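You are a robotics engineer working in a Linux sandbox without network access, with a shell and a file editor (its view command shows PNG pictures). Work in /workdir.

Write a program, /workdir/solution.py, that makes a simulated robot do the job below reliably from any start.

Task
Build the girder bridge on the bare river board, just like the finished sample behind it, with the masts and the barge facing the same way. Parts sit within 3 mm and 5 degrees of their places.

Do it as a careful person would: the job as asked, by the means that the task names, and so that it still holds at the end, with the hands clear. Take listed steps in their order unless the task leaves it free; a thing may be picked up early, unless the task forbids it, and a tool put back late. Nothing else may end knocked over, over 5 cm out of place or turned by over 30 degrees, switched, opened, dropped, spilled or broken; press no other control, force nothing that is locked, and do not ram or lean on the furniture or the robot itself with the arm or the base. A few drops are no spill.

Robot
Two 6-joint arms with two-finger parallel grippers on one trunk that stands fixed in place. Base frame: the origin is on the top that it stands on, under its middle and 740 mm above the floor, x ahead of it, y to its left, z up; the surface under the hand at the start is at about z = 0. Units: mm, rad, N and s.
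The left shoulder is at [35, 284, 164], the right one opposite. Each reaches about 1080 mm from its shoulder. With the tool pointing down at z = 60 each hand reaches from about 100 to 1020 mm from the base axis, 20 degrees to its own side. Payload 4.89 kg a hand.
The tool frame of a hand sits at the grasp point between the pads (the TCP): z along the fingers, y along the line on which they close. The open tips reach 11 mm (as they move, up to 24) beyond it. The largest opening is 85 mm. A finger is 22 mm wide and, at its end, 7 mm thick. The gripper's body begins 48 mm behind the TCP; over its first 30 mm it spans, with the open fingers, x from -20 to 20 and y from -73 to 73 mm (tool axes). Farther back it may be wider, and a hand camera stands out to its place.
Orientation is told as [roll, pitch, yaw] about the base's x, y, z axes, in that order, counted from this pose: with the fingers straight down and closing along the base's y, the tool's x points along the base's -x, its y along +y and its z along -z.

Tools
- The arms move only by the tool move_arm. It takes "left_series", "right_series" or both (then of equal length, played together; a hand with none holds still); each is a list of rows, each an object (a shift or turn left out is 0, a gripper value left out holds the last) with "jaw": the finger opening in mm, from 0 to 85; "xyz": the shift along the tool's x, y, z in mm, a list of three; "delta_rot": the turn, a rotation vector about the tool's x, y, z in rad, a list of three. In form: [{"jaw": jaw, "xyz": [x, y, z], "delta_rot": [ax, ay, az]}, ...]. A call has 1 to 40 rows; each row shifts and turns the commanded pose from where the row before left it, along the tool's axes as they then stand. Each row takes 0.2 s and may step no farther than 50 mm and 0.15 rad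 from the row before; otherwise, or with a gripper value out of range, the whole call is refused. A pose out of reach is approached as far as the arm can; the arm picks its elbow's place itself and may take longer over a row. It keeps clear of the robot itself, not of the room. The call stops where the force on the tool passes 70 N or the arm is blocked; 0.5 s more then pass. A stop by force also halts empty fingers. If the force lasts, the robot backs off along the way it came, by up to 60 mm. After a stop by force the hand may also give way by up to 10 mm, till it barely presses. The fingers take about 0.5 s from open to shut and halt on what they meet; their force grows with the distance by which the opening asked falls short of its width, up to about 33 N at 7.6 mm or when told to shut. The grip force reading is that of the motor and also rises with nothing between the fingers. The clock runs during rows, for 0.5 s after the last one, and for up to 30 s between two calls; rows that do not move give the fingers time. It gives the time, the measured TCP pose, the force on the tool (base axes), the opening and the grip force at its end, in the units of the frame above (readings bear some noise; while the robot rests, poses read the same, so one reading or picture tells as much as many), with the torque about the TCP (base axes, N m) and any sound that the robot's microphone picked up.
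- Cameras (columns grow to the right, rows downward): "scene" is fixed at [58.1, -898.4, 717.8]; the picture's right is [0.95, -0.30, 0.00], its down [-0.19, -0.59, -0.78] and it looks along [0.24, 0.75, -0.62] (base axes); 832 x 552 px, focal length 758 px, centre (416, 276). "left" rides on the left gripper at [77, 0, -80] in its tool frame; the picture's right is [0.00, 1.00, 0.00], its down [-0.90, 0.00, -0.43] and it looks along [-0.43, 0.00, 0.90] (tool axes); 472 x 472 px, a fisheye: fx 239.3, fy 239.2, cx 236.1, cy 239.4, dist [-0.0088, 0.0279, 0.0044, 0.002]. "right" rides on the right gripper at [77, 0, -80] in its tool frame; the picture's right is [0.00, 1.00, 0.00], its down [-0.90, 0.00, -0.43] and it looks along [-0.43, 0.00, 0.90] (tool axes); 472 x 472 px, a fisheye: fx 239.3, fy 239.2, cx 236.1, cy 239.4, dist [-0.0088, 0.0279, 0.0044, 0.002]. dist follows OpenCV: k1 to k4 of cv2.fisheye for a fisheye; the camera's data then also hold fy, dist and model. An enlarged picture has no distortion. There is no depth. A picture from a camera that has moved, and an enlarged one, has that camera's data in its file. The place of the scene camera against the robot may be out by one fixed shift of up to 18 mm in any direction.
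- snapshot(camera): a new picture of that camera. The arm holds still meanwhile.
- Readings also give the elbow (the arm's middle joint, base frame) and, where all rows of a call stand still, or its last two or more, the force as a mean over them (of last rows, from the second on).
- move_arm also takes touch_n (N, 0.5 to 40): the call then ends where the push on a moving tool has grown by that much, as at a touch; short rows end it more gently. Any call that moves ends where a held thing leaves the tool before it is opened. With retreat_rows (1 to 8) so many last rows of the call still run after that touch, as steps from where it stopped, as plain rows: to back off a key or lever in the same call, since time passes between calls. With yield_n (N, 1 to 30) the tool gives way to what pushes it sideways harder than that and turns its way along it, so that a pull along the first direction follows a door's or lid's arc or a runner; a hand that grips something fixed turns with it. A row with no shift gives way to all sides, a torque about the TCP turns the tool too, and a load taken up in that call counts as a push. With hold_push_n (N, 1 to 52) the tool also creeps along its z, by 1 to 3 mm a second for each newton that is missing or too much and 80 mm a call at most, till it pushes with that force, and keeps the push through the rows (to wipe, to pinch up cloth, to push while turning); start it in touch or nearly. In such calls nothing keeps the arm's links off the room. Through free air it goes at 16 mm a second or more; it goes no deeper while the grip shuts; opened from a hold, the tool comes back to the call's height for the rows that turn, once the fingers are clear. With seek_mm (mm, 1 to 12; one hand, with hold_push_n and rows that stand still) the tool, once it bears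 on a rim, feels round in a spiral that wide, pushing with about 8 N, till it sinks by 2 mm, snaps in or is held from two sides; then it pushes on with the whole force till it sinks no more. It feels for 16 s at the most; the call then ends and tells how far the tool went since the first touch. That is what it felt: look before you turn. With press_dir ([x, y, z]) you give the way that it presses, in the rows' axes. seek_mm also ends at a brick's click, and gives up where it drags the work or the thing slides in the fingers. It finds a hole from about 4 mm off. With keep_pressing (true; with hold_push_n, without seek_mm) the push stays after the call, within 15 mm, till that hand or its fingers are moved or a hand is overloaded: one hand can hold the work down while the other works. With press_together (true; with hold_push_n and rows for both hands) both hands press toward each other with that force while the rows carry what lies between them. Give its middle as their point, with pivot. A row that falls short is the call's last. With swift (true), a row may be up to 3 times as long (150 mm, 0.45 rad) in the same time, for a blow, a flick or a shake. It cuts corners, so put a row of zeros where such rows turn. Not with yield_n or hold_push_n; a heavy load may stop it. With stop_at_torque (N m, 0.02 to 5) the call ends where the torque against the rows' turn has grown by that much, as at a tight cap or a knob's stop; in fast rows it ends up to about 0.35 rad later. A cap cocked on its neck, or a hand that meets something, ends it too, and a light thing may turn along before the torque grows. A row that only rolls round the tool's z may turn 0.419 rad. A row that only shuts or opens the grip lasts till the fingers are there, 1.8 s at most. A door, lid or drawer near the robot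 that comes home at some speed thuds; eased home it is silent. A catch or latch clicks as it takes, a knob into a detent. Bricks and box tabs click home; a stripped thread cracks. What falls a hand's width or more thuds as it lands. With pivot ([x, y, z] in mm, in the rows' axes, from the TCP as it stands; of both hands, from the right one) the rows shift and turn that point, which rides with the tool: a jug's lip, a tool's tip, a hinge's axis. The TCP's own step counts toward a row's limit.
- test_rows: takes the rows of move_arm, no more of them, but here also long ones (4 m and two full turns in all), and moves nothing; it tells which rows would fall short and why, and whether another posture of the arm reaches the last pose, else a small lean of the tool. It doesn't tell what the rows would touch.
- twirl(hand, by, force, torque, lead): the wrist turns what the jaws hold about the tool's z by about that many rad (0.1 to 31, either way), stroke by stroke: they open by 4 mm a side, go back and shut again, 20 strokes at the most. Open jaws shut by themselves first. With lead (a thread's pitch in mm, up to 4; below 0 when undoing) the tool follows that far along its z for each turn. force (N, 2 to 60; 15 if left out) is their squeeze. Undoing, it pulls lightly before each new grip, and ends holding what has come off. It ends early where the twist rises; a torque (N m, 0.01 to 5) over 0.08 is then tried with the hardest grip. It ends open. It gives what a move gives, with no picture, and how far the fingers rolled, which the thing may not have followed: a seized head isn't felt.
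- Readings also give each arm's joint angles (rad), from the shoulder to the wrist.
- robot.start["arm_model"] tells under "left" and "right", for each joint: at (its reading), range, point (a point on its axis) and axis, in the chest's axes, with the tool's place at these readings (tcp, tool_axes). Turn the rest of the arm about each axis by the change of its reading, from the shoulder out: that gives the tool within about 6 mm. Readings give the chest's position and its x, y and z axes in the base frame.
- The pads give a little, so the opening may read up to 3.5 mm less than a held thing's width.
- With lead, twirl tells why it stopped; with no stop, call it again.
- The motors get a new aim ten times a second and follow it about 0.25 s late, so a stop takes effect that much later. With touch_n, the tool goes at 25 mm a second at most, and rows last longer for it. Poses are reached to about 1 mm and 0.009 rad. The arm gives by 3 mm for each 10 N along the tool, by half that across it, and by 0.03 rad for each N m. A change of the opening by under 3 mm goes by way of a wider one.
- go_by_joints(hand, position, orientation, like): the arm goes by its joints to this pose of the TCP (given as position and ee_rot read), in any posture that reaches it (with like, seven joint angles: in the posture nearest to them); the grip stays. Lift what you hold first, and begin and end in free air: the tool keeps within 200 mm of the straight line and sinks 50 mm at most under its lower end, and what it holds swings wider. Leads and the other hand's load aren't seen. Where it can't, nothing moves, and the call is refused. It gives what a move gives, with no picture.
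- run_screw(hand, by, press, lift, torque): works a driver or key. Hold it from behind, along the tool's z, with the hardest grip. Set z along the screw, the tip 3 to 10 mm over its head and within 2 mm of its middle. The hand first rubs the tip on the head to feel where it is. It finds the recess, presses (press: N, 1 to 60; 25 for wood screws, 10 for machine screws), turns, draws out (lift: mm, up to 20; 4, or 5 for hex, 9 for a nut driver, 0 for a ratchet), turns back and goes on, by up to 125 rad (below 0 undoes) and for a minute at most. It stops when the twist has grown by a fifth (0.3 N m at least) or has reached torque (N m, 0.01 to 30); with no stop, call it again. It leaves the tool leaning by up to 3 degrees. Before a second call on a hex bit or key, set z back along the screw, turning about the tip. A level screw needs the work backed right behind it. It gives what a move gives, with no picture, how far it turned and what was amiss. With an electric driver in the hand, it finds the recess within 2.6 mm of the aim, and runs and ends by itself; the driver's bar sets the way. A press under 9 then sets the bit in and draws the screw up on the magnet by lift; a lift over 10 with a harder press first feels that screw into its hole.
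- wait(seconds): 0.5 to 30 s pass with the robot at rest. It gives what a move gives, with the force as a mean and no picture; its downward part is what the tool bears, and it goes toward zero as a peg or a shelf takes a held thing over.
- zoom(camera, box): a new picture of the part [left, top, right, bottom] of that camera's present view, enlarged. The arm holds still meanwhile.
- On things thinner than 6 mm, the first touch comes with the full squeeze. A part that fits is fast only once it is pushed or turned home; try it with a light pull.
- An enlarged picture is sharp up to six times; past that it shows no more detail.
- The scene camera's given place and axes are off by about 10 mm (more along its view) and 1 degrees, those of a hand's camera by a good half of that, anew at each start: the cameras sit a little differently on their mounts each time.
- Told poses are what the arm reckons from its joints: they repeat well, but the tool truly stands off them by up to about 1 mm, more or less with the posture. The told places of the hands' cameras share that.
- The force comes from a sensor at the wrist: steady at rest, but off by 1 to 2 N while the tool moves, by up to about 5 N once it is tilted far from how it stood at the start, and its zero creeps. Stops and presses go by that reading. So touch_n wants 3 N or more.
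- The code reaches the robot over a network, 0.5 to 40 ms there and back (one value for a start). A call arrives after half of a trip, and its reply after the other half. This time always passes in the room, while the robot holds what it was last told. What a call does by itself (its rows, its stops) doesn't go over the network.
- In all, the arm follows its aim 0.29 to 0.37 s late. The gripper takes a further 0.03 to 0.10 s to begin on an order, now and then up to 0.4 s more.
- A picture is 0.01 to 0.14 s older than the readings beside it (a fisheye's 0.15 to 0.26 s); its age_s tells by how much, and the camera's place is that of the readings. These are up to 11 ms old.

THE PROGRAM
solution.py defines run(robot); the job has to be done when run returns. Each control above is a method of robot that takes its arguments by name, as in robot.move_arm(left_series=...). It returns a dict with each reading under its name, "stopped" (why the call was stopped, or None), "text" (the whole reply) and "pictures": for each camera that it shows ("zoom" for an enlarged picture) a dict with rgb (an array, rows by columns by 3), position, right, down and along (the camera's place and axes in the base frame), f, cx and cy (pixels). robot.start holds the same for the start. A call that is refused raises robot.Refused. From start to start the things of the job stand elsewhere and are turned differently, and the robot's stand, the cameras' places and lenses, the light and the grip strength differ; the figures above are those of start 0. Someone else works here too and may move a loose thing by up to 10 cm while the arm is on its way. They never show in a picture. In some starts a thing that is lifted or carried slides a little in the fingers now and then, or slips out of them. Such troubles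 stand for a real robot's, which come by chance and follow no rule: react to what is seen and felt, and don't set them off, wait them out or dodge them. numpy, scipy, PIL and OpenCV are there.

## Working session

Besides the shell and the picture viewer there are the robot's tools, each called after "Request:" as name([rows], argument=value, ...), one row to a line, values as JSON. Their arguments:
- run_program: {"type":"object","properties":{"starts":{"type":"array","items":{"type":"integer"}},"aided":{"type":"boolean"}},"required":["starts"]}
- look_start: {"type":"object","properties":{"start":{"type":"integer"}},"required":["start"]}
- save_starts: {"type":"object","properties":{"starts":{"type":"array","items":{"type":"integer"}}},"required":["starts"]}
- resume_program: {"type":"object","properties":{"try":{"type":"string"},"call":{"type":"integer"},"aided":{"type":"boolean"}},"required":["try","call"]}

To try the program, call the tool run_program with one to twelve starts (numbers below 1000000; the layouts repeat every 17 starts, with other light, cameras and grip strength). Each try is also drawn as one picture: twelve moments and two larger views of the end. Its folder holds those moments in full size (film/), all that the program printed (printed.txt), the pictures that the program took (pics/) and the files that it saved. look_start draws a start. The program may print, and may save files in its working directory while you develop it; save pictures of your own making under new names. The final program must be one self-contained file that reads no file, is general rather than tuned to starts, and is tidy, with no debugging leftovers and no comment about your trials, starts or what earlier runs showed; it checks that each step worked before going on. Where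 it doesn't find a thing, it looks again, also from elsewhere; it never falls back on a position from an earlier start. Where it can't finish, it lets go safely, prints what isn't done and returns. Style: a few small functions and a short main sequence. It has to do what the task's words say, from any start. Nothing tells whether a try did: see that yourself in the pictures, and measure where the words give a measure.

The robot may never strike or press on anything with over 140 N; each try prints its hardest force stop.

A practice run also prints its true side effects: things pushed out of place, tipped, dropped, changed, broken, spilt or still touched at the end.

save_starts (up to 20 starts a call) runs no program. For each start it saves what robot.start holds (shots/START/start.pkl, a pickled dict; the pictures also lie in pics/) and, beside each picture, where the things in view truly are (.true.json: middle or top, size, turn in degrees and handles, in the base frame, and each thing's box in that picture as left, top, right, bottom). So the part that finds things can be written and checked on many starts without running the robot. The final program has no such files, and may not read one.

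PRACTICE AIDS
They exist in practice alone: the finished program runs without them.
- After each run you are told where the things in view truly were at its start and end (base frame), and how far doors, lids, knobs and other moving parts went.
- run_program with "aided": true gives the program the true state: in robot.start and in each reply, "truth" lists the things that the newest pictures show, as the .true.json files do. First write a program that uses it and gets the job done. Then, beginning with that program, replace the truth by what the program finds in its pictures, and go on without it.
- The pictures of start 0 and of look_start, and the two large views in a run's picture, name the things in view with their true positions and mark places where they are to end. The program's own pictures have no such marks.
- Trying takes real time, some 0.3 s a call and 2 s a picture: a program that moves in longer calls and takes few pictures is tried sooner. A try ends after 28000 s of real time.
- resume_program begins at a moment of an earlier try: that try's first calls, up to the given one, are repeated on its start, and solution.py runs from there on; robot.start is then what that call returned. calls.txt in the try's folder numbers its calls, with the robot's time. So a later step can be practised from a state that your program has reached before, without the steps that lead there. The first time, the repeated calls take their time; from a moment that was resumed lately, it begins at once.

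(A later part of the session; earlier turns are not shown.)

```bash
cd /workdir; cat src/p1_geom.py src/p2_kit.py src/p3_fit.py
```

```text
"""Builds the girder bridge on the river board, guided by the hand cameras.

Every part is known as a set of convex solids.  Parts are found by colour, then measured by
fitting the edges of their models to enlarged pictures: on the table, in the hand and in place.
Units are mm, rad and N; poses are 4 x 4 matrices in the robot's base frame.
"""
import contextlib
import functools
import itertools
from dataclasses import dataclass, replace

import cv2
import numpy as np
from scipy import ndimage
from scipy.optimize import least_squares
from scipy.spatial import ConvexHull
from scipy.spatial.transform import Rotation


# ---------------------------------------------------------------- poses

def pose(x=0.0, y=0.0, z=0.0, yaw=0.0, pitch=0.0, roll=0.0):
    T = np.eye(4)
    if yaw or pitch or roll:
        T[:3, :3] = Rotation.from_euler("xyz", [roll, pitch, yaw]).as_matrix()
    T[:3, 3] = x, y, z
    return T


def twist(step):
    """The pose for a shift and a rotation vector."""
    T = pose(*step[:3])
    T[:3, :3] = Rotation.from_rotvec(step[3:]).as_matrix()
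    return T


def untwist(T):
    return np.r_[T[:3, 3], Rotation.from_matrix(T[:3, :3]).as_rotvec()]


def apply(T, points):
    return np.asarray(points) @ T[:3, :3].T + T[:3, 3]


def unit(v):
    return v / np.maximum(np.linalg.norm(v, axis=-1, keepdims=True), 1e-9)


def yaw_of(T):
    return np.arctan2(-T[0, 1], T[1, 1])


def gap(A, B):
    """Distance and angle between two poses."""
    step = untwist(inv(A) @ B)
    return np.linalg.norm(step[:3]), np.linalg.norm(step[3:])


def tilt_of(T):
    return np.arccos(np.clip(T[2, 2], -1, 1))


def wrap(angle):
    return (angle + np.pi) % (2 * np.pi) - np.pi


inv = np.linalg.inv


# ---------------------------------------------------------------- shapes

def both(half):
    return -half, half


def box(xs, ys, zs, paint):
    return np.array(list(itertools.product(xs, ys, zs)), float), paint


def prism(outline, zs, paint):
    return np.array([(x, y, z) for x, y in outline for z in zs], float), paint


def plate(outline, ys, paint):
    """An upright prism, its outline given in x and z."""
    return np.array([(x, y, z) for x, z in outline for y in ys], float), paint


def strut(a, b, width):
    """The outline of a strip from a to b."""
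    side = unit(np.array([a[1] - b[1], b[0] - a[0]], float)) * width / 2
    return [np.add(end, sign * side) for end in (a, b) for sign in (-1, 1)]


def ring(x, y, z, radius, sides=12):
    turns = (np.arange(sides) + 0.5) * 2 * np.pi / sides
    return [(x + radius * np.cos(a), y + radius * np.sin(a), z) for a in turns]


def post(radius, height):
    return np.array(ring(0, 0, 0, radius) + ring(0, 0, height, radius)), "robot"


def peg(x, y, z, radius, height, sides=12, paint="metal"):
    tapered = [(0, radius), (height - 1.4, radius), (height, 0.65 * radius)]
    return np.array([p for up, r in tapered for p in ring(x, y, z + up, r, sides)]), paint


def hole(x, y, z, radius):
    return np.array(ring(x, y, z - 0.03, radius) + ring(x, y, z + 0.03, radius)), "dark"


def rod(a, b, radius, paint):
    """A round bar in the plane x = 0, its ends given in y and z."""
    side = unit(np.array([0, a[1] - b[1], b[0] - a[0]], float))
    return np.array([np.r_[0, end] + [u, 0, 0] + v * side
                     for end in (a, b) for u, v, _ in ring(0, 0, 0, radius)]), paint


class Shape:
    """Convex solids, with their edges cut into short pieces."""

    def __init__(self, solids, piece=6.0):
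        self.solids = solids
        self.paints = np.array([paint for _, paint in solids])
        corners = np.vstack([points for points, _ in solids])
        self.low, self.high = corners.min(0), corners.max(0)
        self.middle = (self.low + self.high) / 2
        self.centres = np.array([(p.min(0) + p.max(0)) / 2 for p, _ in solids])
        self.radii = np.array([np.linalg.norm(np.ptp(p, axis=0)) / 2 for p, _ in solids])
        self.planes = np.tile([0, 0, 0, -1.0], (len(solids), 26, 1))
        pieces = []
        for k, (points, _) in enumerate(solids):
            hull = ConvexHull(points)
            faces = np.unique(hull.equations.round(5), axis=0)
            self.planes[k, :len(faces)] = faces
            for i, j in zip(*np.nonzero(hull.neighbors > np.arange(hull.nsimplex)[:, None])):
                n, m = hull.equations[[i, hull.neighbors[i, j]], :3]
                if n @ m < 0.9999:
                    a, b = points[np.delete(hull.simplices[i], j)]
                    count = int(np.ceil(np.linalg.norm(b - a) / piece))
                    pieces += [(a + (b - a) * (c + 0.5) / count, (b - a) / count, n, m)
                               for c in range(count)]
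        self.mids, self.spans, self.left, self.right = np.array(pieces).transpose(1, 0, 2)

    def filling(self):
        """Points spread through the solids that have the first one's paint."""
        main = self.paints == self.paints[0]
        corners = np.vstack([points for points, _ in itertools.compress(self.solids, main)])
        points = np.random.default_rng(0).uniform(corners.min(0), corners.max(0), (3000, 3))
        return points[self.distances(points, main) < 0][:120]

    def distances(self, points, which=slice(None)):
        """About how far points lie outside the solids."""
        solids = [faces[faces[:, :3].any(1)] for faces in self.planes[which]]
        return np.min([(faces[:, :3] @ points.T + faces[:, 3:]).max(0) for faces in solids], 0)

    def cast(self, T, eye, rays):
        """Where unit rays from the eye first meet the shape at T: range, normal and paint."""
        eye, rays = apply(inv(T), eye), rays @ T[:3, :3]
        towards = self.centres - eye
        along = rays @ towards.T
        ray, solid = np.nonzero((towards ** 2).sum(1) - along ** 2 < self.radii ** 2)
        slope = np.einsum("ijk,ik->ij", self.planes[solid, :, :3], rays[ray])
        height = (self.planes[:, :, :3] @ eye + self.planes[:, :, 3])[solid]
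        cross = -height / np.where(abs(slope) < 1e-9, 1e-9, slope)
        entries = np.where(slope < -1e-9, cross, 0)
        near, face = entries.max(1), entries.argmax(1)
        hits = np.flatnonzero((near > 0) & (near < np.where(slope >= -1e-9, cross, 1e9).min(1)))
        hits = hits[np.argsort(-near[hits])]
        reach, normal = np.full(len(rays), 1e6), np.zeros((len(rays), 3))
        paint = np.full(len(rays), "", "U8")
        reach[ray[hits]] = near[hits]
        normal[ray[hits]] = self.planes[solid[hits], face[hits], :3] @ T[:3, :3].T
        paint[ray[hits]] = self.paints[solid[hits]]
        return reach, normal, paint



# ---------------------------------------------------------------- the kit

@dataclass(eq=False)
class Kind:
    """A sort of part, with its origin in its underside.

    holes: x and y of the holes that take pegs.
    grips: from above; x and z of the fingertips, the yaw of the hand and the width held.
    pinches: from any side; a point between two faces, the axis across them and the width held.
    yaws: the turns that leave the part as it is.
    """
    name: str
    shape: Shape
    holes: list = ()
    grips: list = ()
    pinches: list = ()
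    yaws: tuple = (0.0,)


def track(xs, z, ties):
    return ([box((x - 1.4, x + 1.4), both(13.6), (z, z + 0.7), "brown") for x in ties]
            + [box(xs, (y - 0.67, y + 0.67), (z + 0.7, z + 2.6), "metal") for y in both(8.78)])


def half_truss(s):
    """The bars, gussets, peg and hole on one side of a girder's middle."""
    bars = [((23, 7), (23, 57), 2.4, 1.8), ((0, 5), (22.8, 58), 2.8, 1.8),
            ((22.6, 5), (47, 58), 2.8, 1.8), ((71.3, 4), (46, 58), 5.3, 3.4)]
    gussets = [((8, 8), (5, 14)), ((7, 56.4), (5, 51))]
    return ([plate(np.multiply(strut(a, b, width), (s, 1)), both(half), "green")
             for a, b, width, half in bars]
            + [plate([(23 * s + x, z) for half, z in rows for x in both(half)], both(2.3), "green")
               for rows in gussets]
            + [peg(38 * s, 0, 62, 1.9, 7), hole(45 * s, 0, 8, 2.3)])


BOARD = Kind("river board", Shape(
    [box((132 * s, 187 * s), both(57), (9, 10), "grass") for s in both(1)]
    + [box(both(189.9), both(59.7), (0, 12), "river")]
    + [peg(x, y, 12, 2.9, 8) for x in (-160, 0, 160) for y in (-10, 22)]
    + [peg(x, -48, 12, 1.8, 6) for x in (-75, -49)]))
PIER = Kind("pier", Shape(
    [box(both(14.3), both(28.3), (0, 44), "stone")] + [peg(x, 0, 44, 2.5, 8) for x in both(7.5)]
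    + [hole(0, y, 0, 3.3) for y in both(16)]),
    holes=[(0, -16), (0, 16)], grips=[(0, 22, 0, 56.6), (0, 22, np.pi / 2, 28.6)],
    pinches=[((0, 0, 22), 1, 56.6), ((0, 0, 22), 0, 28.6)], yaws=(0, np.pi))
ABUTMENT = Kind("abutment", Shape(
    [box(both(24.2), both(28.25), (0, 44), "stone"), box((-8, 24), both(28), (44, 54), "stone"),
     peg(-16.5, 0, 44, 2.5, 8), peg(10, 21, 54, 3.54, 8, 4, "dark")]
    + [hole(0, y, 0, 3.3) for y in both(16)] + track((-8, 24), 54, -5.5 + 6.92 * np.arange(5))),
    holes=[(0, -16), (0, 16)], grips=[(0, 26, 0, 56.5), (0, 24, np.pi / 2, 48.4)],
    pinches=[((0, 0, 26), 1, 56.5), ((0, 0, 24), 0, 48.4)])
DECK = Kind("deck", Shape(
    [box(both(75), both(29), (0, 10), "grey")] + [hole(x, 0, z, 2.8) for x in both(68) for z in (0, 10)]
    + [peg(x, y, 10, 1.95, 7) for x in both(45) for y in both(24.5)]
    + track(both(75), 10, [x for i in range(9) for x in both(2.5 + 6.93 * i)])),
    holes=[(-68, 0), (68, 0)], grips=[(x, 1.2, 0, 58) for x in (0, -22, 22)],
    pinches=[((x, 0, 5), 1, 58) for x in (-22, 22, -55, 55)]
    + [((x, y, 5), 2, 10) for x in both(20) for y in both(22)], yaws=(0, np.pi))
GIRDER = Kind("girder", Shape(
    [box(both(73), both(4.5), (0, 8), "green"), box(both(50), both(3.5), (56.4, 62), "green"),
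     box(both(70.6), (-16, -4.5), (0, 2.7), "brown"), box(both(1.2), both(1.8), (7, 57), "green")]
    + half_truss(-1) + half_truss(1)),
    holes=[(-45, 0), (45, 0)], grips=[(x, 48, 0, 7) for x in (0, -20, 20)],
    pinches=[((x, 0, z), axis, width) for z, axis, width in ((31, 2, 62), (59, 1, 7)) for x in (-22, 22, 0)])
BRACE = Kind("brace", Shape(
    [box(both(44), (20 * s, 29 * s), (0, 9), "green") for s in both(1)]
    + [box((39 * s, 44 * s), both(20), (0, 9), "green") for s in both(1)]
    + [prism(strut((-38.7, -y), (38.7, y), 3), (5, 8), "green") for y in both(21.5)]
    + [hole(x, y, z, 2.5) for x in both(38) for y in both(24.5) for z in (0, 9)]),
    holes=[(x, y) for x in both(38) for y in both(24.5)],
    grips=[(x, 1.2, 0, 58) for x in (0, -18, 18)],
    pinches=[((x, 0, 4.5), 1, 58) for x in both(25)]
    + [((x, y, 4.5), 2, 9) for x in both(20) for y in both(24.5)], yaws=(0, np.pi))
MAST = Kind("mast", Shape(
    [box(both(9), both(7), (0, 13), "grey"), box(both(2.5), both(2.5), (13, 86), "grey"),
     rod((0, 82.4), (-25.2, 78), 0.8, "grey"), rod((0, 65), (-25.2, 78), 0.8, "grey"),
     rod((-4, 81.7), (-8, 81), 1.6, "red"), rod((-4, 67.1), (-8, 69.1), 1.6, "red")]),
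    holes=[(0, 0)], grips=[(0, 61, np.pi / 2, 5)],
    pinches=[((0, 0, z), axis, 5) for z in (32, 50) for axis in (0, 1)]
    + [((0, 0, 6.5), 0, 18), ((0, 0, 6.5), 1, 14), ((0, 0, 78), 0, 5)])
BARGE = Kind("barge", Shape(
    [prism([(31.6, 0)] + [(x, y) for x, half in ((-28.3, 6), (-25.2, 9), (19.3, 9), (27.3, 5))
                          for y in both(half)], (0, 9), "red"),
     box((-10.7, 18.6), both(6.4), (9, 11.7), "dark"), box((-24.3, -10.7), both(6.5), (9, 18), "grey"),
     box((-24.8, -10.2), both(7.2), (18, 19.2), "dark")]),
    holes=[(-13, 0), (13, 0)],
    grips=[(0, 1.2, 0, 18), (-14, 1.2, 0, 18), (11, 1.2, 0, 18), (1.65, 1.2, np.pi / 2, 59.9)],
    pinches=[((-19, 0, 9.6), 2, 19.2), ((13, 0, 5.85), 2, 11.7), ((-19, 0, 4.5), 1, 18), ((13, 0, 4.5), 1, 18),
             ((1.65, 0, 4.5), 0, 59.9)])
KINDS = DECK, ABUTMENT, GIRDER, BRACE, PIER, BARGE, MAST


@dataclass(eq=False)
class Part:
    """A thing in the room; seat is its pose on the board, supports are the parts under it."""
    kind: Kind
    T: np.ndarray = None
    seat: np.ndarray = None
    supports: list = ()


def design(board):
    """The places of the bridge's parts, in the order of building."""
    def place(kind, on, offset, *supports):
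        return Part(kind, None, on.seat @ offset, supports or [on])

    barge, pier = place(BARGE, board, pose(-62, -48, 12, np.pi)), place(PIER, board, pose(0, 6, 12))
    abutments = [place(ABUTMENT, board, pose(x, 6, 12, yaw)) for x, yaw in ((160, 0), (-160, np.pi))]
    decks = [place(DECK, end, pose(-84.5, 0, 44), end, pier) for end in abutments]
    spans = [[place(GIRDER, deck, pose(0, y, 10, yaw)) for y, yaw in ((-24.5, 0), (24.5, np.pi))]
             for deck in decks]
    braces = [place(BRACE, deck, pose(z=72), *span) for deck, span in zip(decks, spans)]
    masts = [place(MAST, end, pose(10, 21, 54)) for end in abutments]
    return [pier, *abutments, barge, *decks, *spans[0], *spans[1], *braces, *masts]


def assembly(name, bodies):
    """Several (shape, pose) pairs as one thing."""
    return Kind(name, Shape([(apply(T, points), paint) for shape, T in bodies for points, paint in shape.solids]))


ON_PLINTH = pose(z=30)
SAMPLE = assembly("finished sample", [
    *[(place.kind.shape, ON_PLINTH @ place.seat) for place in design(Part(BOARD, seat=pose()))[::-1]
      if place.kind not in (BARGE, MAST)],
    (BOARD.shape, ON_PLINTH), (Shape([box(both(198), both(69), (0, 30), "red")]), pose())])

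# ---------------------------------------------------------------- measuring by edges

HUES = {"wood": (0, 0), "stone": (-0.04, 0.11), "grey": (-0.15, 0.32), "green": (-0.45, 0.03),
        "red": (0.55, 0.12), "grass": (-0.3, -0.35), "water": (-0.45, 0.6)}


@dataclass
class View:
    """A picture without distortion, taken by a hand with its TCP at tool, past what blocks it."""
    rgb: np.ndarray
    f: float
    centre: np.ndarray
    hand: "Hand"
    tool: np.ndarray
    blocking: list

    @property
    def T(self):
        return self.tool @ self.hand.mount

    def project(self, points):
        local = apply(inv(self.T), points)
        return self.centre + self.f * local[..., :2] / np.maximum(local[..., 2:], 1.0)

    def holds(self, pixels, margin=0):
        return ((pixels >= margin) & (pixels < np.array(self.rgb.shape[1::-1]) - 1 - margin)).all(-1)

    def sample(self, pixels):
        if not pixels.size:
            return np.zeros((*pixels.shape[:2], 3))
        return cv2.remap(self.rgb, pixels.astype(np.float32), None, cv2.INTER_LINEAR,
                         borderMode=cv2.BORDER_REPLICATE)

    def covered(self, bodies):
        """The pixels that show one of several (shape, pose) pairs."""
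        mask = np.zeros(self.rgb.shape[:2], np.uint8)
        for shape, T in bodies:
            for points, _ in shape.solids:
                outline = cv2.convexHull(np.rint(self.project(apply(T, points))).astype(np.int32))
                cv2.fillConvexPoly(mask, outline, 1)
        return mask > 0

    def shows(self, part, others):
        """Whether most of a part is in the picture and not behind other things."""
        points, eye = apply(part.T, part.kind.shape.filling), self.T[:3, 3]
        reach = cast_all([*others, *self.blocking], eye, unit(points - eye))[0]
        return np.mean(self.holds(self.project(points), 8) & (reach > np.linalg.norm(points - eye, axis=1))) > 0.75

    def hues(self):
        """For each pixel the index of the nearest of HUES, which count from the table's own colour."""
        logs = np.log(cv2.GaussianBlur(self.rgb, (0, 0), 1) + 4)
        hue, wood = logs[..., ::2] - logs[..., 1:2], np.array([0.2, -0.45])
        for radius in (0.2, 0.1, 0.05, 0.05):
            weights = self.rgb[..., 1] ** 2 * np.exp(-((hue - wood) ** 2).sum(2) / radius ** 2) + 1e-6
            wood = np.tensordot(weights, hue, 2) / weights.sum()
        distances = [((hue - wood - offset) ** 2).sum(2) for offset in HUES.values()]
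        return np.argmin(distances, 0).astype(np.uint8)


def cast_all(bodies, eye, rays):
    """The nearest hit of each ray among several (shape, pose) pairs."""
    reach, normal, paint = map(np.array, zip(*[shape.cast(T, eye, rays) for shape, T in bodies]))
    first = reach.argmin(0), np.arange(len(rays))
    return reach[first], normal[first], paint[first]


def visible_edges(shape, T, view, others):
    """Indices of the edge pieces of a shape that should show in a view."""
    eye = view.T[:3, 3]
    sight = unit(shape.mids - apply(inv(T), eye))
    left, right = (shape.left * sight).sum(1) < 0, (shape.right * sight).sum(1) < 0
    sharp = (shape.left * shape.right).sum(1) < 0.8
    keep = np.flatnonzero(((left != right) | (left & sharp))
                          & view.holds(view.project(apply(T, shape.mids)), 4))
    to_edge = apply(T, shape.mids[keep]) - eye
    aside = 0.15 * unit(np.cross(to_edge, shape.spans[keep] @ T[:3, :3].T))
    rays = unit(np.vstack([to_edge + aside, to_edge - aside]))
    reach, normal, paint = [a.reshape(2, len(keep), *a.shape[1:])
                            for a in cast_all([(shape, T), *others, *view.blocking], eye, rays)]
    distinct = ((paint[0] != paint[1]) | ((normal[0] * normal[1]).sum(1) < 0.9)
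                | (abs(reach[0] - reach[1]) > 3))
    return keep[distinct & (abs(reach.min(0) - np.linalg.norm(to_edge, axis=1)) < 1.2)]


class Edges:
    """The colour steps that a view shows across a shape's edges, up to reach mm off."""

    def __init__(self, shape, T, view, others, reach):
        pieces = visible_edges(shape, T, view, others)
        self.view, self.points = view, apply(T, shape.mids[pieces])
        self.scale = view.f / np.linalg.norm(apply(T, shape.middle) - view.T[:3, 3])
        spans = shape.spans[pieces] @ T[:3, :3].T
        run = view.project(self.points + spans / 2) - view.project(self.points - spans / 2)
        self.across = unit(run[:, ::-1] * [1, -1])
        self.weights = np.minimum(np.linalg.norm(run, axis=1) / self.scale / 5, 1)
        self.reach = int(reach * self.scale) + 3
        offsets = np.arange(-self.reach - 2, self.reach + 3)
        line = view.project(self.points)[:, None] + offsets[:, None] * self.across[:, None]
        colours = np.mean([view.sample(line + t * run[:, None])
                           for t in np.linspace(-0.42, 0.42, 9)], 0)
        step = (ndimage.gaussian_filter1d(colours, 0.9, axis=1, order=1)
                / (ndimage.gaussian_filter1d(colours, 3.0, axis=1) + 12))
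        light = step.mean(2, keepdims=True)
        size = np.sqrt(light[..., 0] ** 2 + 6 * ((step - light) ** 2).sum(2))
        before, here, after = size[:, 1:-3], size[:, 2:-2], size[:, 3:-1]
        peak = (here > before) & (here >= after)
        self.offsets = offsets[2:-2] + peak * (after - before) / (
            2 * abs(2 * here - before - after) + 1e-9)
        self.strengths = peak * here ** 2 / (here ** 2 + 0.025 ** 2)

    def slopes(self, frame):
        """How far the pieces move across themselves, in pixels, for a twist in a frame."""
        local = apply(inv(self.view.T), self.points)
        push = np.c_[self.across, -(self.across * local[:, :2]).sum(1) / local[:, 2]]
        push = self.view.f / local[:, 2:] * push @ self.view.T[:3, :3].T @ frame[:3, :3]
        return np.c_[push, np.cross(apply(inv(frame), self.points), push)]

    def votes(self, frame, twists, spread):
        """How well each of many twists lays the pieces on colour steps."""
        places = np.arange(-self.reach, self.reach + 1)
        bell = np.exp(-0.5 * ((places[:, None] - places) / max(spread * self.scale, 1)) ** 2)
        gains = np.minimum(self.strengths @ bell, 1) * self.weights[:, None]
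        shifts = np.rint(twists @ self.slopes(frame).T).astype(int) + self.reach
        return gains[np.arange(len(gains)), shifts.clip(0, 2 * self.reach)].sum(1)

    def misses(self, spread):
        """For each piece, the offset of the steps near it and how sure they are."""
        near = self.strengths * np.exp(-0.5 * (self.offsets / max(spread * self.scale, 0.7)) ** 2)
        total = near.sum(1)
        return (near * self.offsets).sum(1) / (total + 1e-9), total / (total + 0.3) * self.weights


SCATTER = np.random.default_rng(0).normal(size=(4000, 6)).clip(-2.3, 2.3)


def leeway(shape, slack, level=True):
    """The play of a thing that may be off by slack mm: on a level rest, or else in all ways."""
    turn = slack / max((shape.high - shape.middle)[:2 if level else 3])
    return np.array([slack, slack, 0.3, 0.001, 0.001, turn] if level else [slack] * 3 + [turn] * 3)


def fit(shape, T, views, others, play, frame=None):
    """The pose near T at which a shape's edges match the views, and the share that match.

    play tells how far it may be off in the axes of frame, as a twist.
    """
    frame = pose(*apply(T, shape.middle)) if frame is None else frame
    views = [view for view in views if view.holds(view.project(apply(T, shape.mids))).any()]
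    slack = max(*play[:3], *play[3:] * np.linalg.norm(shape.high - shape.middle) / 2)
    wide = [Edges(shape, T, view, others, 4 * slack) for view in views]
    moved = np.zeros(6)
    for narrowing in (1, 0.3):
        twists = moved + narrowing * SCATTER * play
        votes = sum(edges.votes(frame, twists, 0.35 * narrowing * slack) for edges in wide)
        moved = twists[np.argmax(votes - ((twists / play) ** 2).sum(1) / 8)]
    for spread in np.geomspace(max(slack / 5, 0.3), 0.2, 5):
        normal, pull, found, sought = np.diag(play ** -2.0), -moved / play ** 2, 0, 1e-9
        for view in views:
            edges = Edges(shape, frame @ twist(moved) @ inv(frame) @ T, view, others, 3 * spread)
            slopes, (offsets, sure) = edges.slopes(frame), edges.misses(spread)
            normal += slopes.T * sure @ slopes
            pull += slopes.T * sure @ offsets
            found, sought = found + sure.sum(), sought + 0.75 * edges.weights.sum()
        moved = moved + np.linalg.solve(normal, pull)
    return frame @ twist(moved) @ inv(frame) @ T, found / max(sought, 8)


def calibrate(hand, T, views):
    """Correct a camera's mount until its views of the board agree; gives the board's pose."""
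    points, told = BOARD.shape.mids[::5], hand.mount
    doubt = np.array([10, 10, 1, 0.002, 0.002, 0.05, 8, 8, 8, 0.02, 0.02, 0.02])

    def errors(change, seen):
        hand.mount = told @ twist(change[6:])
        board = apply(T @ twist(change[:6]), points)
        return np.concatenate([change / doubt] + [(view.project(board) - pixels)[view.holds(pixels)].ravel()
                                                  for view, pixels in zip(views, seen)])

    change = np.zeros(12)
    for slack in (9, 3, 1):
        play = slack * np.array([1, 1, 1, 0.002, 0.002, 0.003])
        poses = [fit(BOARD.shape, T @ twist(change[:6]), [view], [], play)[0] for view in views]
        seen = [view.project(apply(board, points)) for view, board in zip(views, poses)]
        change = least_squares(errors, change, args=[seen], loss="soft_l1", f_scale=0.5, x_scale=doubt).x
        hand.mount = told @ twist(change[6:])
    return T @ twist(change[:6])
```

```bash
cd /workdir; cat src/p3b_find.py src/p3c_fallen.py src/p4_hand.py
```

```text
# ---------------------------------------------------------------- finding by colour

GOOD_MATCH, CLEAR_MATCH, SURE_MATCH = 0.62, 0.76, 0.85


def hue_signs(shape, rest):
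    """Points that show a certain hue where a shape lies at rest: inside it and round it."""
    inside = apply(rest, shape.filling)
    ways = np.array(ring(0, 0, 0, 1, 24))
    outline = apply(rest, shape.mids) * [1, 1, 0]
    rim = outline[(outline @ ways.T).argmax(0)] + 7 * ways
    rim = np.vstack([rim, (rim + np.roll(rim, 1, 0)) / 2])
    rim[:, 2] = np.resize([0, inside[:, 2].max()], len(rim))
    hues = [shape.cast(rest, point + [0, 0, 500], np.array([[0, 0, -1.0]]))[2][0] for point in inside]
    hues = ["grey" if (shape.paints[0], hue) == ("red", "dark") else shape.paints[0] for hue in hues]
    return ([(point, hue, 0.6 / len(inside)) for point, hue in zip(inside, hues)]
            + [(point, "wood", 0.4 / len(rim)) for point in rim])


def hue_map(hue, z, views, masks, corner, cell, size):
    """A level map at a height: the share of the views that show a hue there."""
    plane = np.array([[cell, 0, corner[0]], [0, cell, corner[1]], [0, 0, z], [0, 0, 1]])
    tally = np.zeros((*size[::-1], 2), np.float32)
    for view, free in zip(views, masks):
        lens = np.array([[view.f, 0, view.centre[0]], [0, view.f, view.centre[1]], [0, 0, 1]])
        marks = np.dstack([(view.hues == list(HUES).index(hue)) & free, free]).astype(np.float32)
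        tally += cv2.warpPerspective(marks, lens @ inv(view.T)[:3] @ plane, tuple(size),
                                     flags=cv2.INTER_LINEAR | cv2.WARP_INVERSE_MAP)
    return (tally[..., 0] + 0.03) / (tally[..., 1] + 0.1)


def guesses(kind, rest, views, others, centre, reach):
    """The places within reach of a centre that look like a kind, best first, each as its scored poses."""
    low, high = np.subtract(centre[:2], reach), np.add(centre[:2], reach)
    points, hues, weights = zip(*hue_signs(kind.shape, rest))
    radius = np.linalg.norm(np.array(points)[:, :2], axis=1).max()
    cell = max(2.0, radius / 32)
    pad, (nx, ny) = int(radius / cell) + 1, np.ceil((high - low) / cell).astype(int)
    masks = [~view.covered([*others, *view.blocking]) for view in views]
    keys = [(hue, 4 * round(point[2] / 4)) for point, hue in zip(points, hues)]
    maps = {key: hue_map(*key, views, masks, low - pad * cell, cell, np.array([nx, ny]) + 2 * pad)
            for key in set(keys)}
    yaws = np.radians(np.arange(0, 360 / len(kind.yaws), 5))
    scores = np.zeros((len(yaws), ny, nx), np.float32)
    for score, yaw in zip(scores, yaws):
        cells = np.rint(apply(pose(yaw=yaw), points)[:, :2] / cell).astype(int) + pad
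        for (i, j), key, weight in zip(cells, keys, weights):
            score += weight * maps[key][j:j + ny, i:i + nx]
    free = np.ones((ny, nx), np.float32)
    for shape, T in others:
        cv2.fillConvexPoly(free, cv2.convexHull(np.int32((apply(T, shape.mids)[:, :2] - low) / cell)), 0)
    scores *= free
    best = scores.max(0)
    while best.max() > 0.5:
        j, i = np.unravel_index(best.argmax(), best.shape)
        near = np.s_[max(j - 15, 0):j + 16, max(i - 15, 0):i + 16]
        poses = []
        for first in range(0, len(yaws), 6):
            sector = scores[first:first + 6, near[0], near[1]]
            k, row, column = np.unravel_index(sector.argmax(), sector.shape)
            if sector.max() > best[j, i] - 0.08:
                spot = low + cell * np.array([near[1].start + column, near[0].start + row])
                poses.append((sector.max(), pose(*spot, 0, yaws[first + k]) @ rest))
        yield sorted(poses, key=lambda scored: -scored[0])
        best[near] = 0


def best_of(fits):
    return max(fits, key=lambda result: result[1])


def turned_right(kind, T, views, others, level=True):
    """Of a pose and the turns in which the part looks much the same, the one that fits best, and its match."""
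    shape = kind.shape
    yaws = np.arange(0, 2 * np.pi / len(kind.yaws), np.pi / 6 if kind is MAST else np.pi)
    flips = [pose(), pose(z=shape.filling[:, 2].max(), roll=np.pi)][:1 if level else 2]
    return best_of(fit(shape, T @ flip @ pose(yaw=yaw), views, others, leeway(shape, 2, level))
                   for flip in flips for yaw in yaws)


def find(kind, views, others, centre, reach):
    """The pose of the thing within reach of a centre that is most like a kind, or None."""
    best, best_worth = None, 0
    for poses in itertools.islice(guesses(kind, pose(), views, others, centre, reach), 5):
        for score, T in poses:
            if score + SURE_MATCH > best_worth:
                T, match = fit(kind.shape, T, views, others, leeway(kind.shape, 4))
                if score + match > best_worth:
                    best, best_worth = T, score + match
    if best is not None:
        best, match = turned_right(kind, best, views, others)
        return best if match > GOOD_MATCH else None


# ---------------------------------------------------------------- finding a part that has fallen

CELL = 2.0


def new_matter(hues, views, others, low, size):
    """For each cell of a block of space, how surely the views show something new of these hues in it."""
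    cells = (low + CELL * np.indices(size).reshape(3, -1).T).astype(np.float32)
    ayes, votes = np.zeros((2, len(cells)), np.float32)
    for view in views:
        eye, coarse = view.T[:3, 3], np.indices(np.add(view.rgb.shape[:2], 3) // 4)
        flat = (4 * coarse[::-1].reshape(2, -1).T + 1.5 - view.centre) / view.f
        rays = unit(np.c_[flat, np.ones(len(flat))]) @ view.T[:3, :3].T
        reach, _, paint = cast_all([*others, *view.blocking], eye, rays)
        free = ndimage.minimum_filter(np.where(np.isin(paint, hues), 0, reach).reshape(coarse.shape[1:]), 3)
        pixels = view.project(cells)
        inside = np.flatnonzero(view.holds(pixels))
        columns, rows = np.rint(pixels[inside]).astype(int).T
        seen = np.linalg.norm(cells[inside] - eye, axis=1) < free[rows // 4, columns // 4] + 6
        votes[inside] += seen
        ayes[inside] += seen & np.isin(view.hues, [list(HUES).index(hue) for hue in hues])[rows, columns]
    return ((ayes + 0.2) / (votes + 0.5)).reshape(size) ** 2


def likeness(shape, matter, low, poses):
    """For many poses, how well a shape fills the new matter and leaves its surroundings bare."""
    inside = shape.filling[:80]
    shell = inside + 14 * unit(SCATTER[:len(inside), :3]) * SCATTER[:len(inside), 3:4].clip(-1, 1)
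    shell = np.vstack([shell, shape.middle + (inside - shape.middle) * 1.5])
    shell = shell[shape.distances(shell) > 3]
    points = poses[:, :3, :3] @ np.vstack([inside, shell]).T + poses[:, :3, 3:] - low[:, None]
    values = ndimage.map_coordinates(matter, points.transpose(1, 0, 2) / CELL, order=0)
    return values[:, :len(inside)].mean(1) - 0.5 * values[:, len(inside):].mean(1)


def climb(shape, matter, low, poses, stride):
    """Improve each of many poses by ever smaller random steps; gives them, best first, with their scores."""
    chance, pivot = np.random.default_rng(0), pose(*shape.filling.mean(0))
    scores = likeness(shape, matter, low, poses)
    for size in np.geomspace(stride, 0.7, 150):
        steps = chance.normal(size=(len(poses), 6)) * leeway(shape, size, level=False)
        steps *= chance.random(steps.shape) < 0.5
        moves = np.tile(np.eye(4), (len(poses), 1, 1))
        moves[:, :3, :3], moves[:, :3, 3] = Rotation.from_rotvec(steps[:, 3:]).as_matrix(), steps[:, :3]
        trials = poses @ pivot @ moves @ inv(pivot)
        gains = likeness(shape, matter, low, trials) - scores
        poses, scores = np.where(gains[:, None, None] > 0, trials, poses), scores + gains.clip(0)
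    order = np.argsort(-scores)
    return poses[order], scores[order]


def tumbled(kind, views, others, centre, reach):
    """The few poses within reach of a centre in which a part that lies anyhow is most likely."""
    shape, low, chance = kind.shape, np.r_[centre[:2] - reach, 0], np.random.default_rng(0)
    hues = ["red", "grey"] if kind is BARGE else [shape.paints[0]]
    matter = new_matter(hues, views, others, low, (int(2 * reach / CELL),) * 2 + (85,))
    cells = low + CELL * np.argwhere(matter > 0.5)
    if not len(cells):
        return []
    matter = (matter + ndimage.gaussian_filter(matter, 1.5)) / 2
    poses = np.tile(np.eye(4), (20000, 1, 1))
    poses[:, :3, :3] = Rotation.random(len(poses), random_state=0).as_matrix()
    poses[:, :3, 3] = chance.choice(cells, len(poses)) - np.einsum(
        "ijk,ik->ij", poses[:, :3, :3], chance.choice(shape.filling, len(poses)))
    poses = poses[np.argsort(-likeness(shape, matter, low, poses))[:400]]
    rough, pivot = climb(shape, matter, low, poses, 10)[0][0], pose(*shape.filling.mean(0))
    turns = np.array([twist(np.r_[0, 0, 0, turn]) for turn in Rotation.create_group("O").as_rotvec()])
    poses, scores = climb(shape, matter, low, rough @ pivot @ turns @ inv(pivot), 3)
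    fits = [fit(shape, T, views, others, leeway(shape, 2.5, level=False)) for T in poses[scores > scores[0] - 0.15]]
    note("  tumbled", scores[:len(fits)], np.array([m for _, m in fits]))
    return [T for T, _ in sorted(fits, key=lambda result: -result[1])[:3]]


def locate(part, views, others, centre, reach):
    """The pose of a lost part within reach of a centre, however it lies, and its match."""
    options = [part.T, find(part.kind, views, others, centre, reach), *tumbled(part.kind, views, others, centre, reach)]
    fits = [turned_right(part.kind, T, views, others, level=False) for T in options if T is not None]
    note("  locate", part.kind.name, *[f"{show(T)} {match:.2f}" for T, match in fits])
    return max(fits, key=lambda result: result[1] + 0.015 * result[0][2, 2])

# ---------------------------------------------------------------- the hands

DOWN = np.diag([-1.0, 1, -1, 1])
WIDE_OPEN, CLEARANCE = 85.0, 15
WRIST = pose(z=-242)
JOINT = np.array(ring(0, 0, -30, 62) + ring(0, 0, -50, 42) + ring(0, 0, -60, 18, 6))
UPPER_ARM = Shape([plate([(x, z) for x, z, _ in ring(0, 0, 0, 68)], (0, 210), "robot"),
                   box((0, 485), (78, 200), both(58), "robot")], piece=500)


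class Trouble(Exception):
    """A step did not work."""


def tip_length(width):
    """How far the fingertips reach beyond the TCP at an opening."""
    return np.sqrt(57.15 ** 2 - (width / 2 - 4.9) ** 2) - 32.6


def finger_boxes(width):
    tip = tip_length(width)
    links = [(11, 7.5, 38, 0), (7.5, 14, 44, 6), (18, 20, 60, 39), (16, 33, 60, 44)]
    return [box(both(x), (s * width / 2, s * (width / 2 + y)), (tip - back, tip - front), "hand")
            for x, y, back, front in links for s in both(1)] + [
        box(both(22), both(64 + width / 9), (-102, -50), "hand")]


@functools.cache
def fingers(width):
    return Shape(finger_boxes(width), piece=100)


@functools.cache
def hull(width):
    """Points all through the gripper and its camera."""
    body = [box(both(38), both(45), (-200, -70), "hand"), box((38, 105), both(15), (-130, -72), "hand"),
            box((-57, -38), both(15), (-130, -85), "hand")]
    grids = [np.meshgrid(*[np.linspace(a, b, int((b - a) / 8) + 2)
                           for a, b in zip(corners.min(0), corners.max(0))])
             for corners, _ in finger_boxes(width) + body]
    return np.vstack([np.reshape(grid, (3, -1)).T for grid in grids])


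class Hand:
    """One arm: T is its TCP's pose; mount and held are its camera's and its load's, in the tool frame."""

    def __init__(self, robot, side):
        self.robot, self.side = robot, side
        self.base = np.add(robot.start["chest position"], robot.start["arm_model"][side]["point"][0])
        self.outward = np.sign(self.base[1])
        self.read(robot.start)
        self.lens = robot.start["pictures"][side]
        self.mount = inv(self.T) @ camera_pose(self.lens)
        self.told_axes = self.mount[:3, :3].copy()
        self.load = self.held = self.other = None

    def read(self, reply):
        self.T = pose(*reply[self.side + "_position"], *reply[self.side + "_ee_rot"][::-1]) @ DOWN
        self.force = np.array(reply[self.side + "_force"])
        self.elbow, self.width = reply[self.side + "_elbow"], reply[self.side + "_width"]

    def heading(self, wrist):
        """The direction of the arm's plane for a place of the wrist."""
        x, y = wrist[:2] - self.base[:2]
        return np.arctan2(y, x) + self.outward * np.arcsin(min(134 / np.hypot(x, y), 1))

    def posture(self, T):
        """For a pose of the tool: radius, bearing and height of the wrist, and its three turns."""
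        wrist = (T @ WRIST)[:3, 3]
        x, y = (wrist - self.base)[:2]
        turns = Rotation.from_matrix((pose(yaw=-self.heading(wrist)) @ T @ DOWN)[:3, :3]).as_euler("YXZ")
        return np.r_[np.hypot(x, y), np.arctan2(y, x), wrist[2], turns]

    def links(self, T):
        """For a pose of the tool: points along the wrist's links, up to the end of the forearm."""
        wrist = (T @ WRIST)[:3, 3]
        across = pose(yaw=self.heading(wrist))[:3, 1]
        knuckle = wrist - 100 * unit(np.cross(T[:3, 2], across))
        return np.vstack([wrist, np.linspace(knuckle, knuckle + 134 * self.outward * across, 3)])

    def upper_arm(self):
        heading = self.heading((self.T @ WRIST)[:3, 3])
        ahead, _, up = apply(pose(yaw=-heading), self.elbow - self.base)
        return UPPER_ARM, pose(*self.base, heading, -np.arctan2(up, ahead), np.pi * (self.outward > 0))

    def reaches(self, T):
        radius, *_, bend, spin = self.posture(T)
        return (radius > 235 and abs(bend) < 1.15 and abs(spin) < 2.95
                and np.linalg.norm(self.links(T)[-1] - self.base) < 803)

    def rest(self, radius):
        """A pose behind the table, out of the other arm's way."""
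        return pose(*self.base[:2], 400, 2.55 * self.outward) @ pose(radius, 0, 0, 0.3 * self.outward) @ DOWN

    def arc(self, start, goal, step=40):
        """Poses that swing round the arm's base from start to goal, within the wrist's range."""
        a, b = self.posture(start), self.posture(goal)
        length = np.linalg.norm((b - a)[:5] * (1, max(a[0], b[0]), 1, 240, 240))
        count, poses = 2 + int(max(length / step, abs(b - a)[5] / 0.11)), []
        for radius, bearing, z, pitch, bend, spin in np.linspace(a, b, count):
            wrist = np.r_[self.base[:2] + radius * np.array([np.cos(bearing), np.sin(bearing)]), z]
            poses.append(pose(*wrist, self.heading(wrist), pitch, bend) @ pose(yaw=spin) @ DOWN @ inv(WRIST))
        return poses

    def rows(self, poses, step=45, swing=0.14):
        """The rows that lead along straight lines through poses."""
        rows = []
        for start, goal in zip([self.T, *poses], poses):
            shift, turn = np.split(untwist(inv(start) @ goal), 2)
            count = int(max(np.linalg.norm(shift) / step, np.linalg.norm(turn) / swing)) + 1
            rows += [{"xyz": Rotation.from_rotvec(-turn * i / count).apply(shift / count).tolist(),
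                      "delta_rot": (turn / count).tolist()} for i in range(count)]
        return rows

    def can_go(self, poses):
        """Whether the robot itself finds these poses in reach, one after the other."""
        rows = self.rows(poses[::-1][::len(poses) // 20 + 1][::-1], 1000, 3)
        return "fall short" not in self.robot.test_rows(**{self.side + "_series": rows})["text"]

    def move(self, *poses, jaw=None, step=45, **options):
        """Go through poses and come to rest; tells why the arm stopped early, if it did."""
        rows = self.rows(poses, step) + [{"xyz": [0, 0, 0]}] * 3
        if jaw is not None:
            rows[0] = {**rows[0], "jaw": float(jaw)}
        for first in range(0, len(rows), 40):
            reply = self.robot.move_arm(**{self.side + "_series": rows[first:first + 40]}, **options)
            self.read(reply)
            if reply["stopped"]:
                return reply["stopped"]

    def go(self, *poses, **options):
        stopped = self.move(*poses, **options)
        if stopped:
            raise Trouble(f"the {self.side} arm stopped: {stopped}")

    def settle(self, T):
        """Come as near to a pose as the arm's steps allow."""
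        for _ in range(4):
            self.go(T)
            if np.abs(self.T - T)[:2, 3].max() < 0.55 and gap(self.T, T)[1] < 0.007:
                return
        if gap(self.T, T)[0] > 3:
            raise Trouble(f"the {self.side} arm falls short")

    def feel_in(self):
        """Press the load down lightly and feel round for its pegs."""
        self.read(self.robot.move_arm(**{self.side + "_series": [{"xyz": [0, 0, 0]}] * 3}, hold_push_n=8,
                                      seek_mm=2.5, press_dir=(-self.T[2, :3]).tolist()))

    def refresh(self):
        self.read(self.robot.wait(seconds=0.5))

    def set_jaw(self, width):
        self.read(self.robot.move_arm(**{self.side + "_series": [{"jaw": float(width)}] * 3}))

    @property
    def holding(self):
        return self.load is not None and self.width > 2

    @property
    def clearance(self):
        """How high the load is carried: should it slip, it drops out of the fingers and is not dragged."""
        points = apply(self.held, self.load.kind.shape.mids)
        return max(tip_length(self.width) - points[abs(points[:, 0]) < 40, 2].min(initial=99) + 4, CLEARANCE)

    def wrist(self, T):
        return np.vstack(self.links(T)[:, None] + JOINT)

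    def outline(self, T):
        """Points all over the wrist, the gripper and what it holds, with the tool at T."""
        load = [apply(T @ self.held, self.load.kind.shape.mids)] if self.load else []
        return np.vstack([self.wrist(T), apply(T, hull(round(self.width))), *load])

    def facing(self, point, distance, yaw, pitch=0.0):
        """The pose from which the camera looks straight at a point."""
        camera = pose(*point, yaw, pitch) @ DOWN
        camera[:3, :3] = camera[:3, :3] @ self.mount[:3, :3]
        return camera @ pose(z=-distance) @ inv(self.mount)

    def look(self, points):
        """An enlarged picture that shows the points, as far as a narrow one can."""
        local = apply(inv(self.T @ self.mount), points)
        flat = np.clip(local[:, :2] / np.maximum(local[:, 2:], 1), -0.9, 0.9)
        middle, half = (flat.min(0) + flat.max(0)) / 2, max(np.ptp(flat, axis=0).max() / 2, 0.17)
        corners = middle + half * np.array([[(x, y) for x in both(1)] for y in both(1)])
        off_axis = np.arctan(np.linalg.norm(corners, axis=-1, keepdims=True))
        bent = off_axis * np.polyval([*self.lens["dist"][::-1], 1], off_axis ** 2)
        pixels = self.lens["f"] * bent * unit(corners) + [self.lens["cx"], self.lens["cy"]]
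        sides = pixels[:, 0, 0].max(), pixels[0, :, 1].max(), pixels[:, 1, 0].min(), pixels[1, :, 1].min()
        box = [int(np.clip(side, 0, len(self.lens["rgb"]))) for side in sides]
        picture = self.robot.zoom(camera=self.side, box=box)["pictures"]["zoom"]
        tool = self.T.copy()
        tool[:3, :3] = camera_pose(picture)[:3, :3] @ self.told_axes.T
        load = [(self.load.kind.shape, tool @ self.held)] if self.load else []
        return View(picture["rgb"].astype(np.float32), picture["f"],
                    np.array([picture["cx"], picture["cy"]]) - 0.5, self, tool,
                    [(fingers(round(self.width)), tool), self.upper_arm(), self.other.upper_arm(), *load])


def camera_pose(picture):
    axes = np.transpose([picture[name] for name in ("right", "down", "along")])
    return twist(np.r_[picture["position"], Rotation.from_matrix(axes).as_rotvec()])
```

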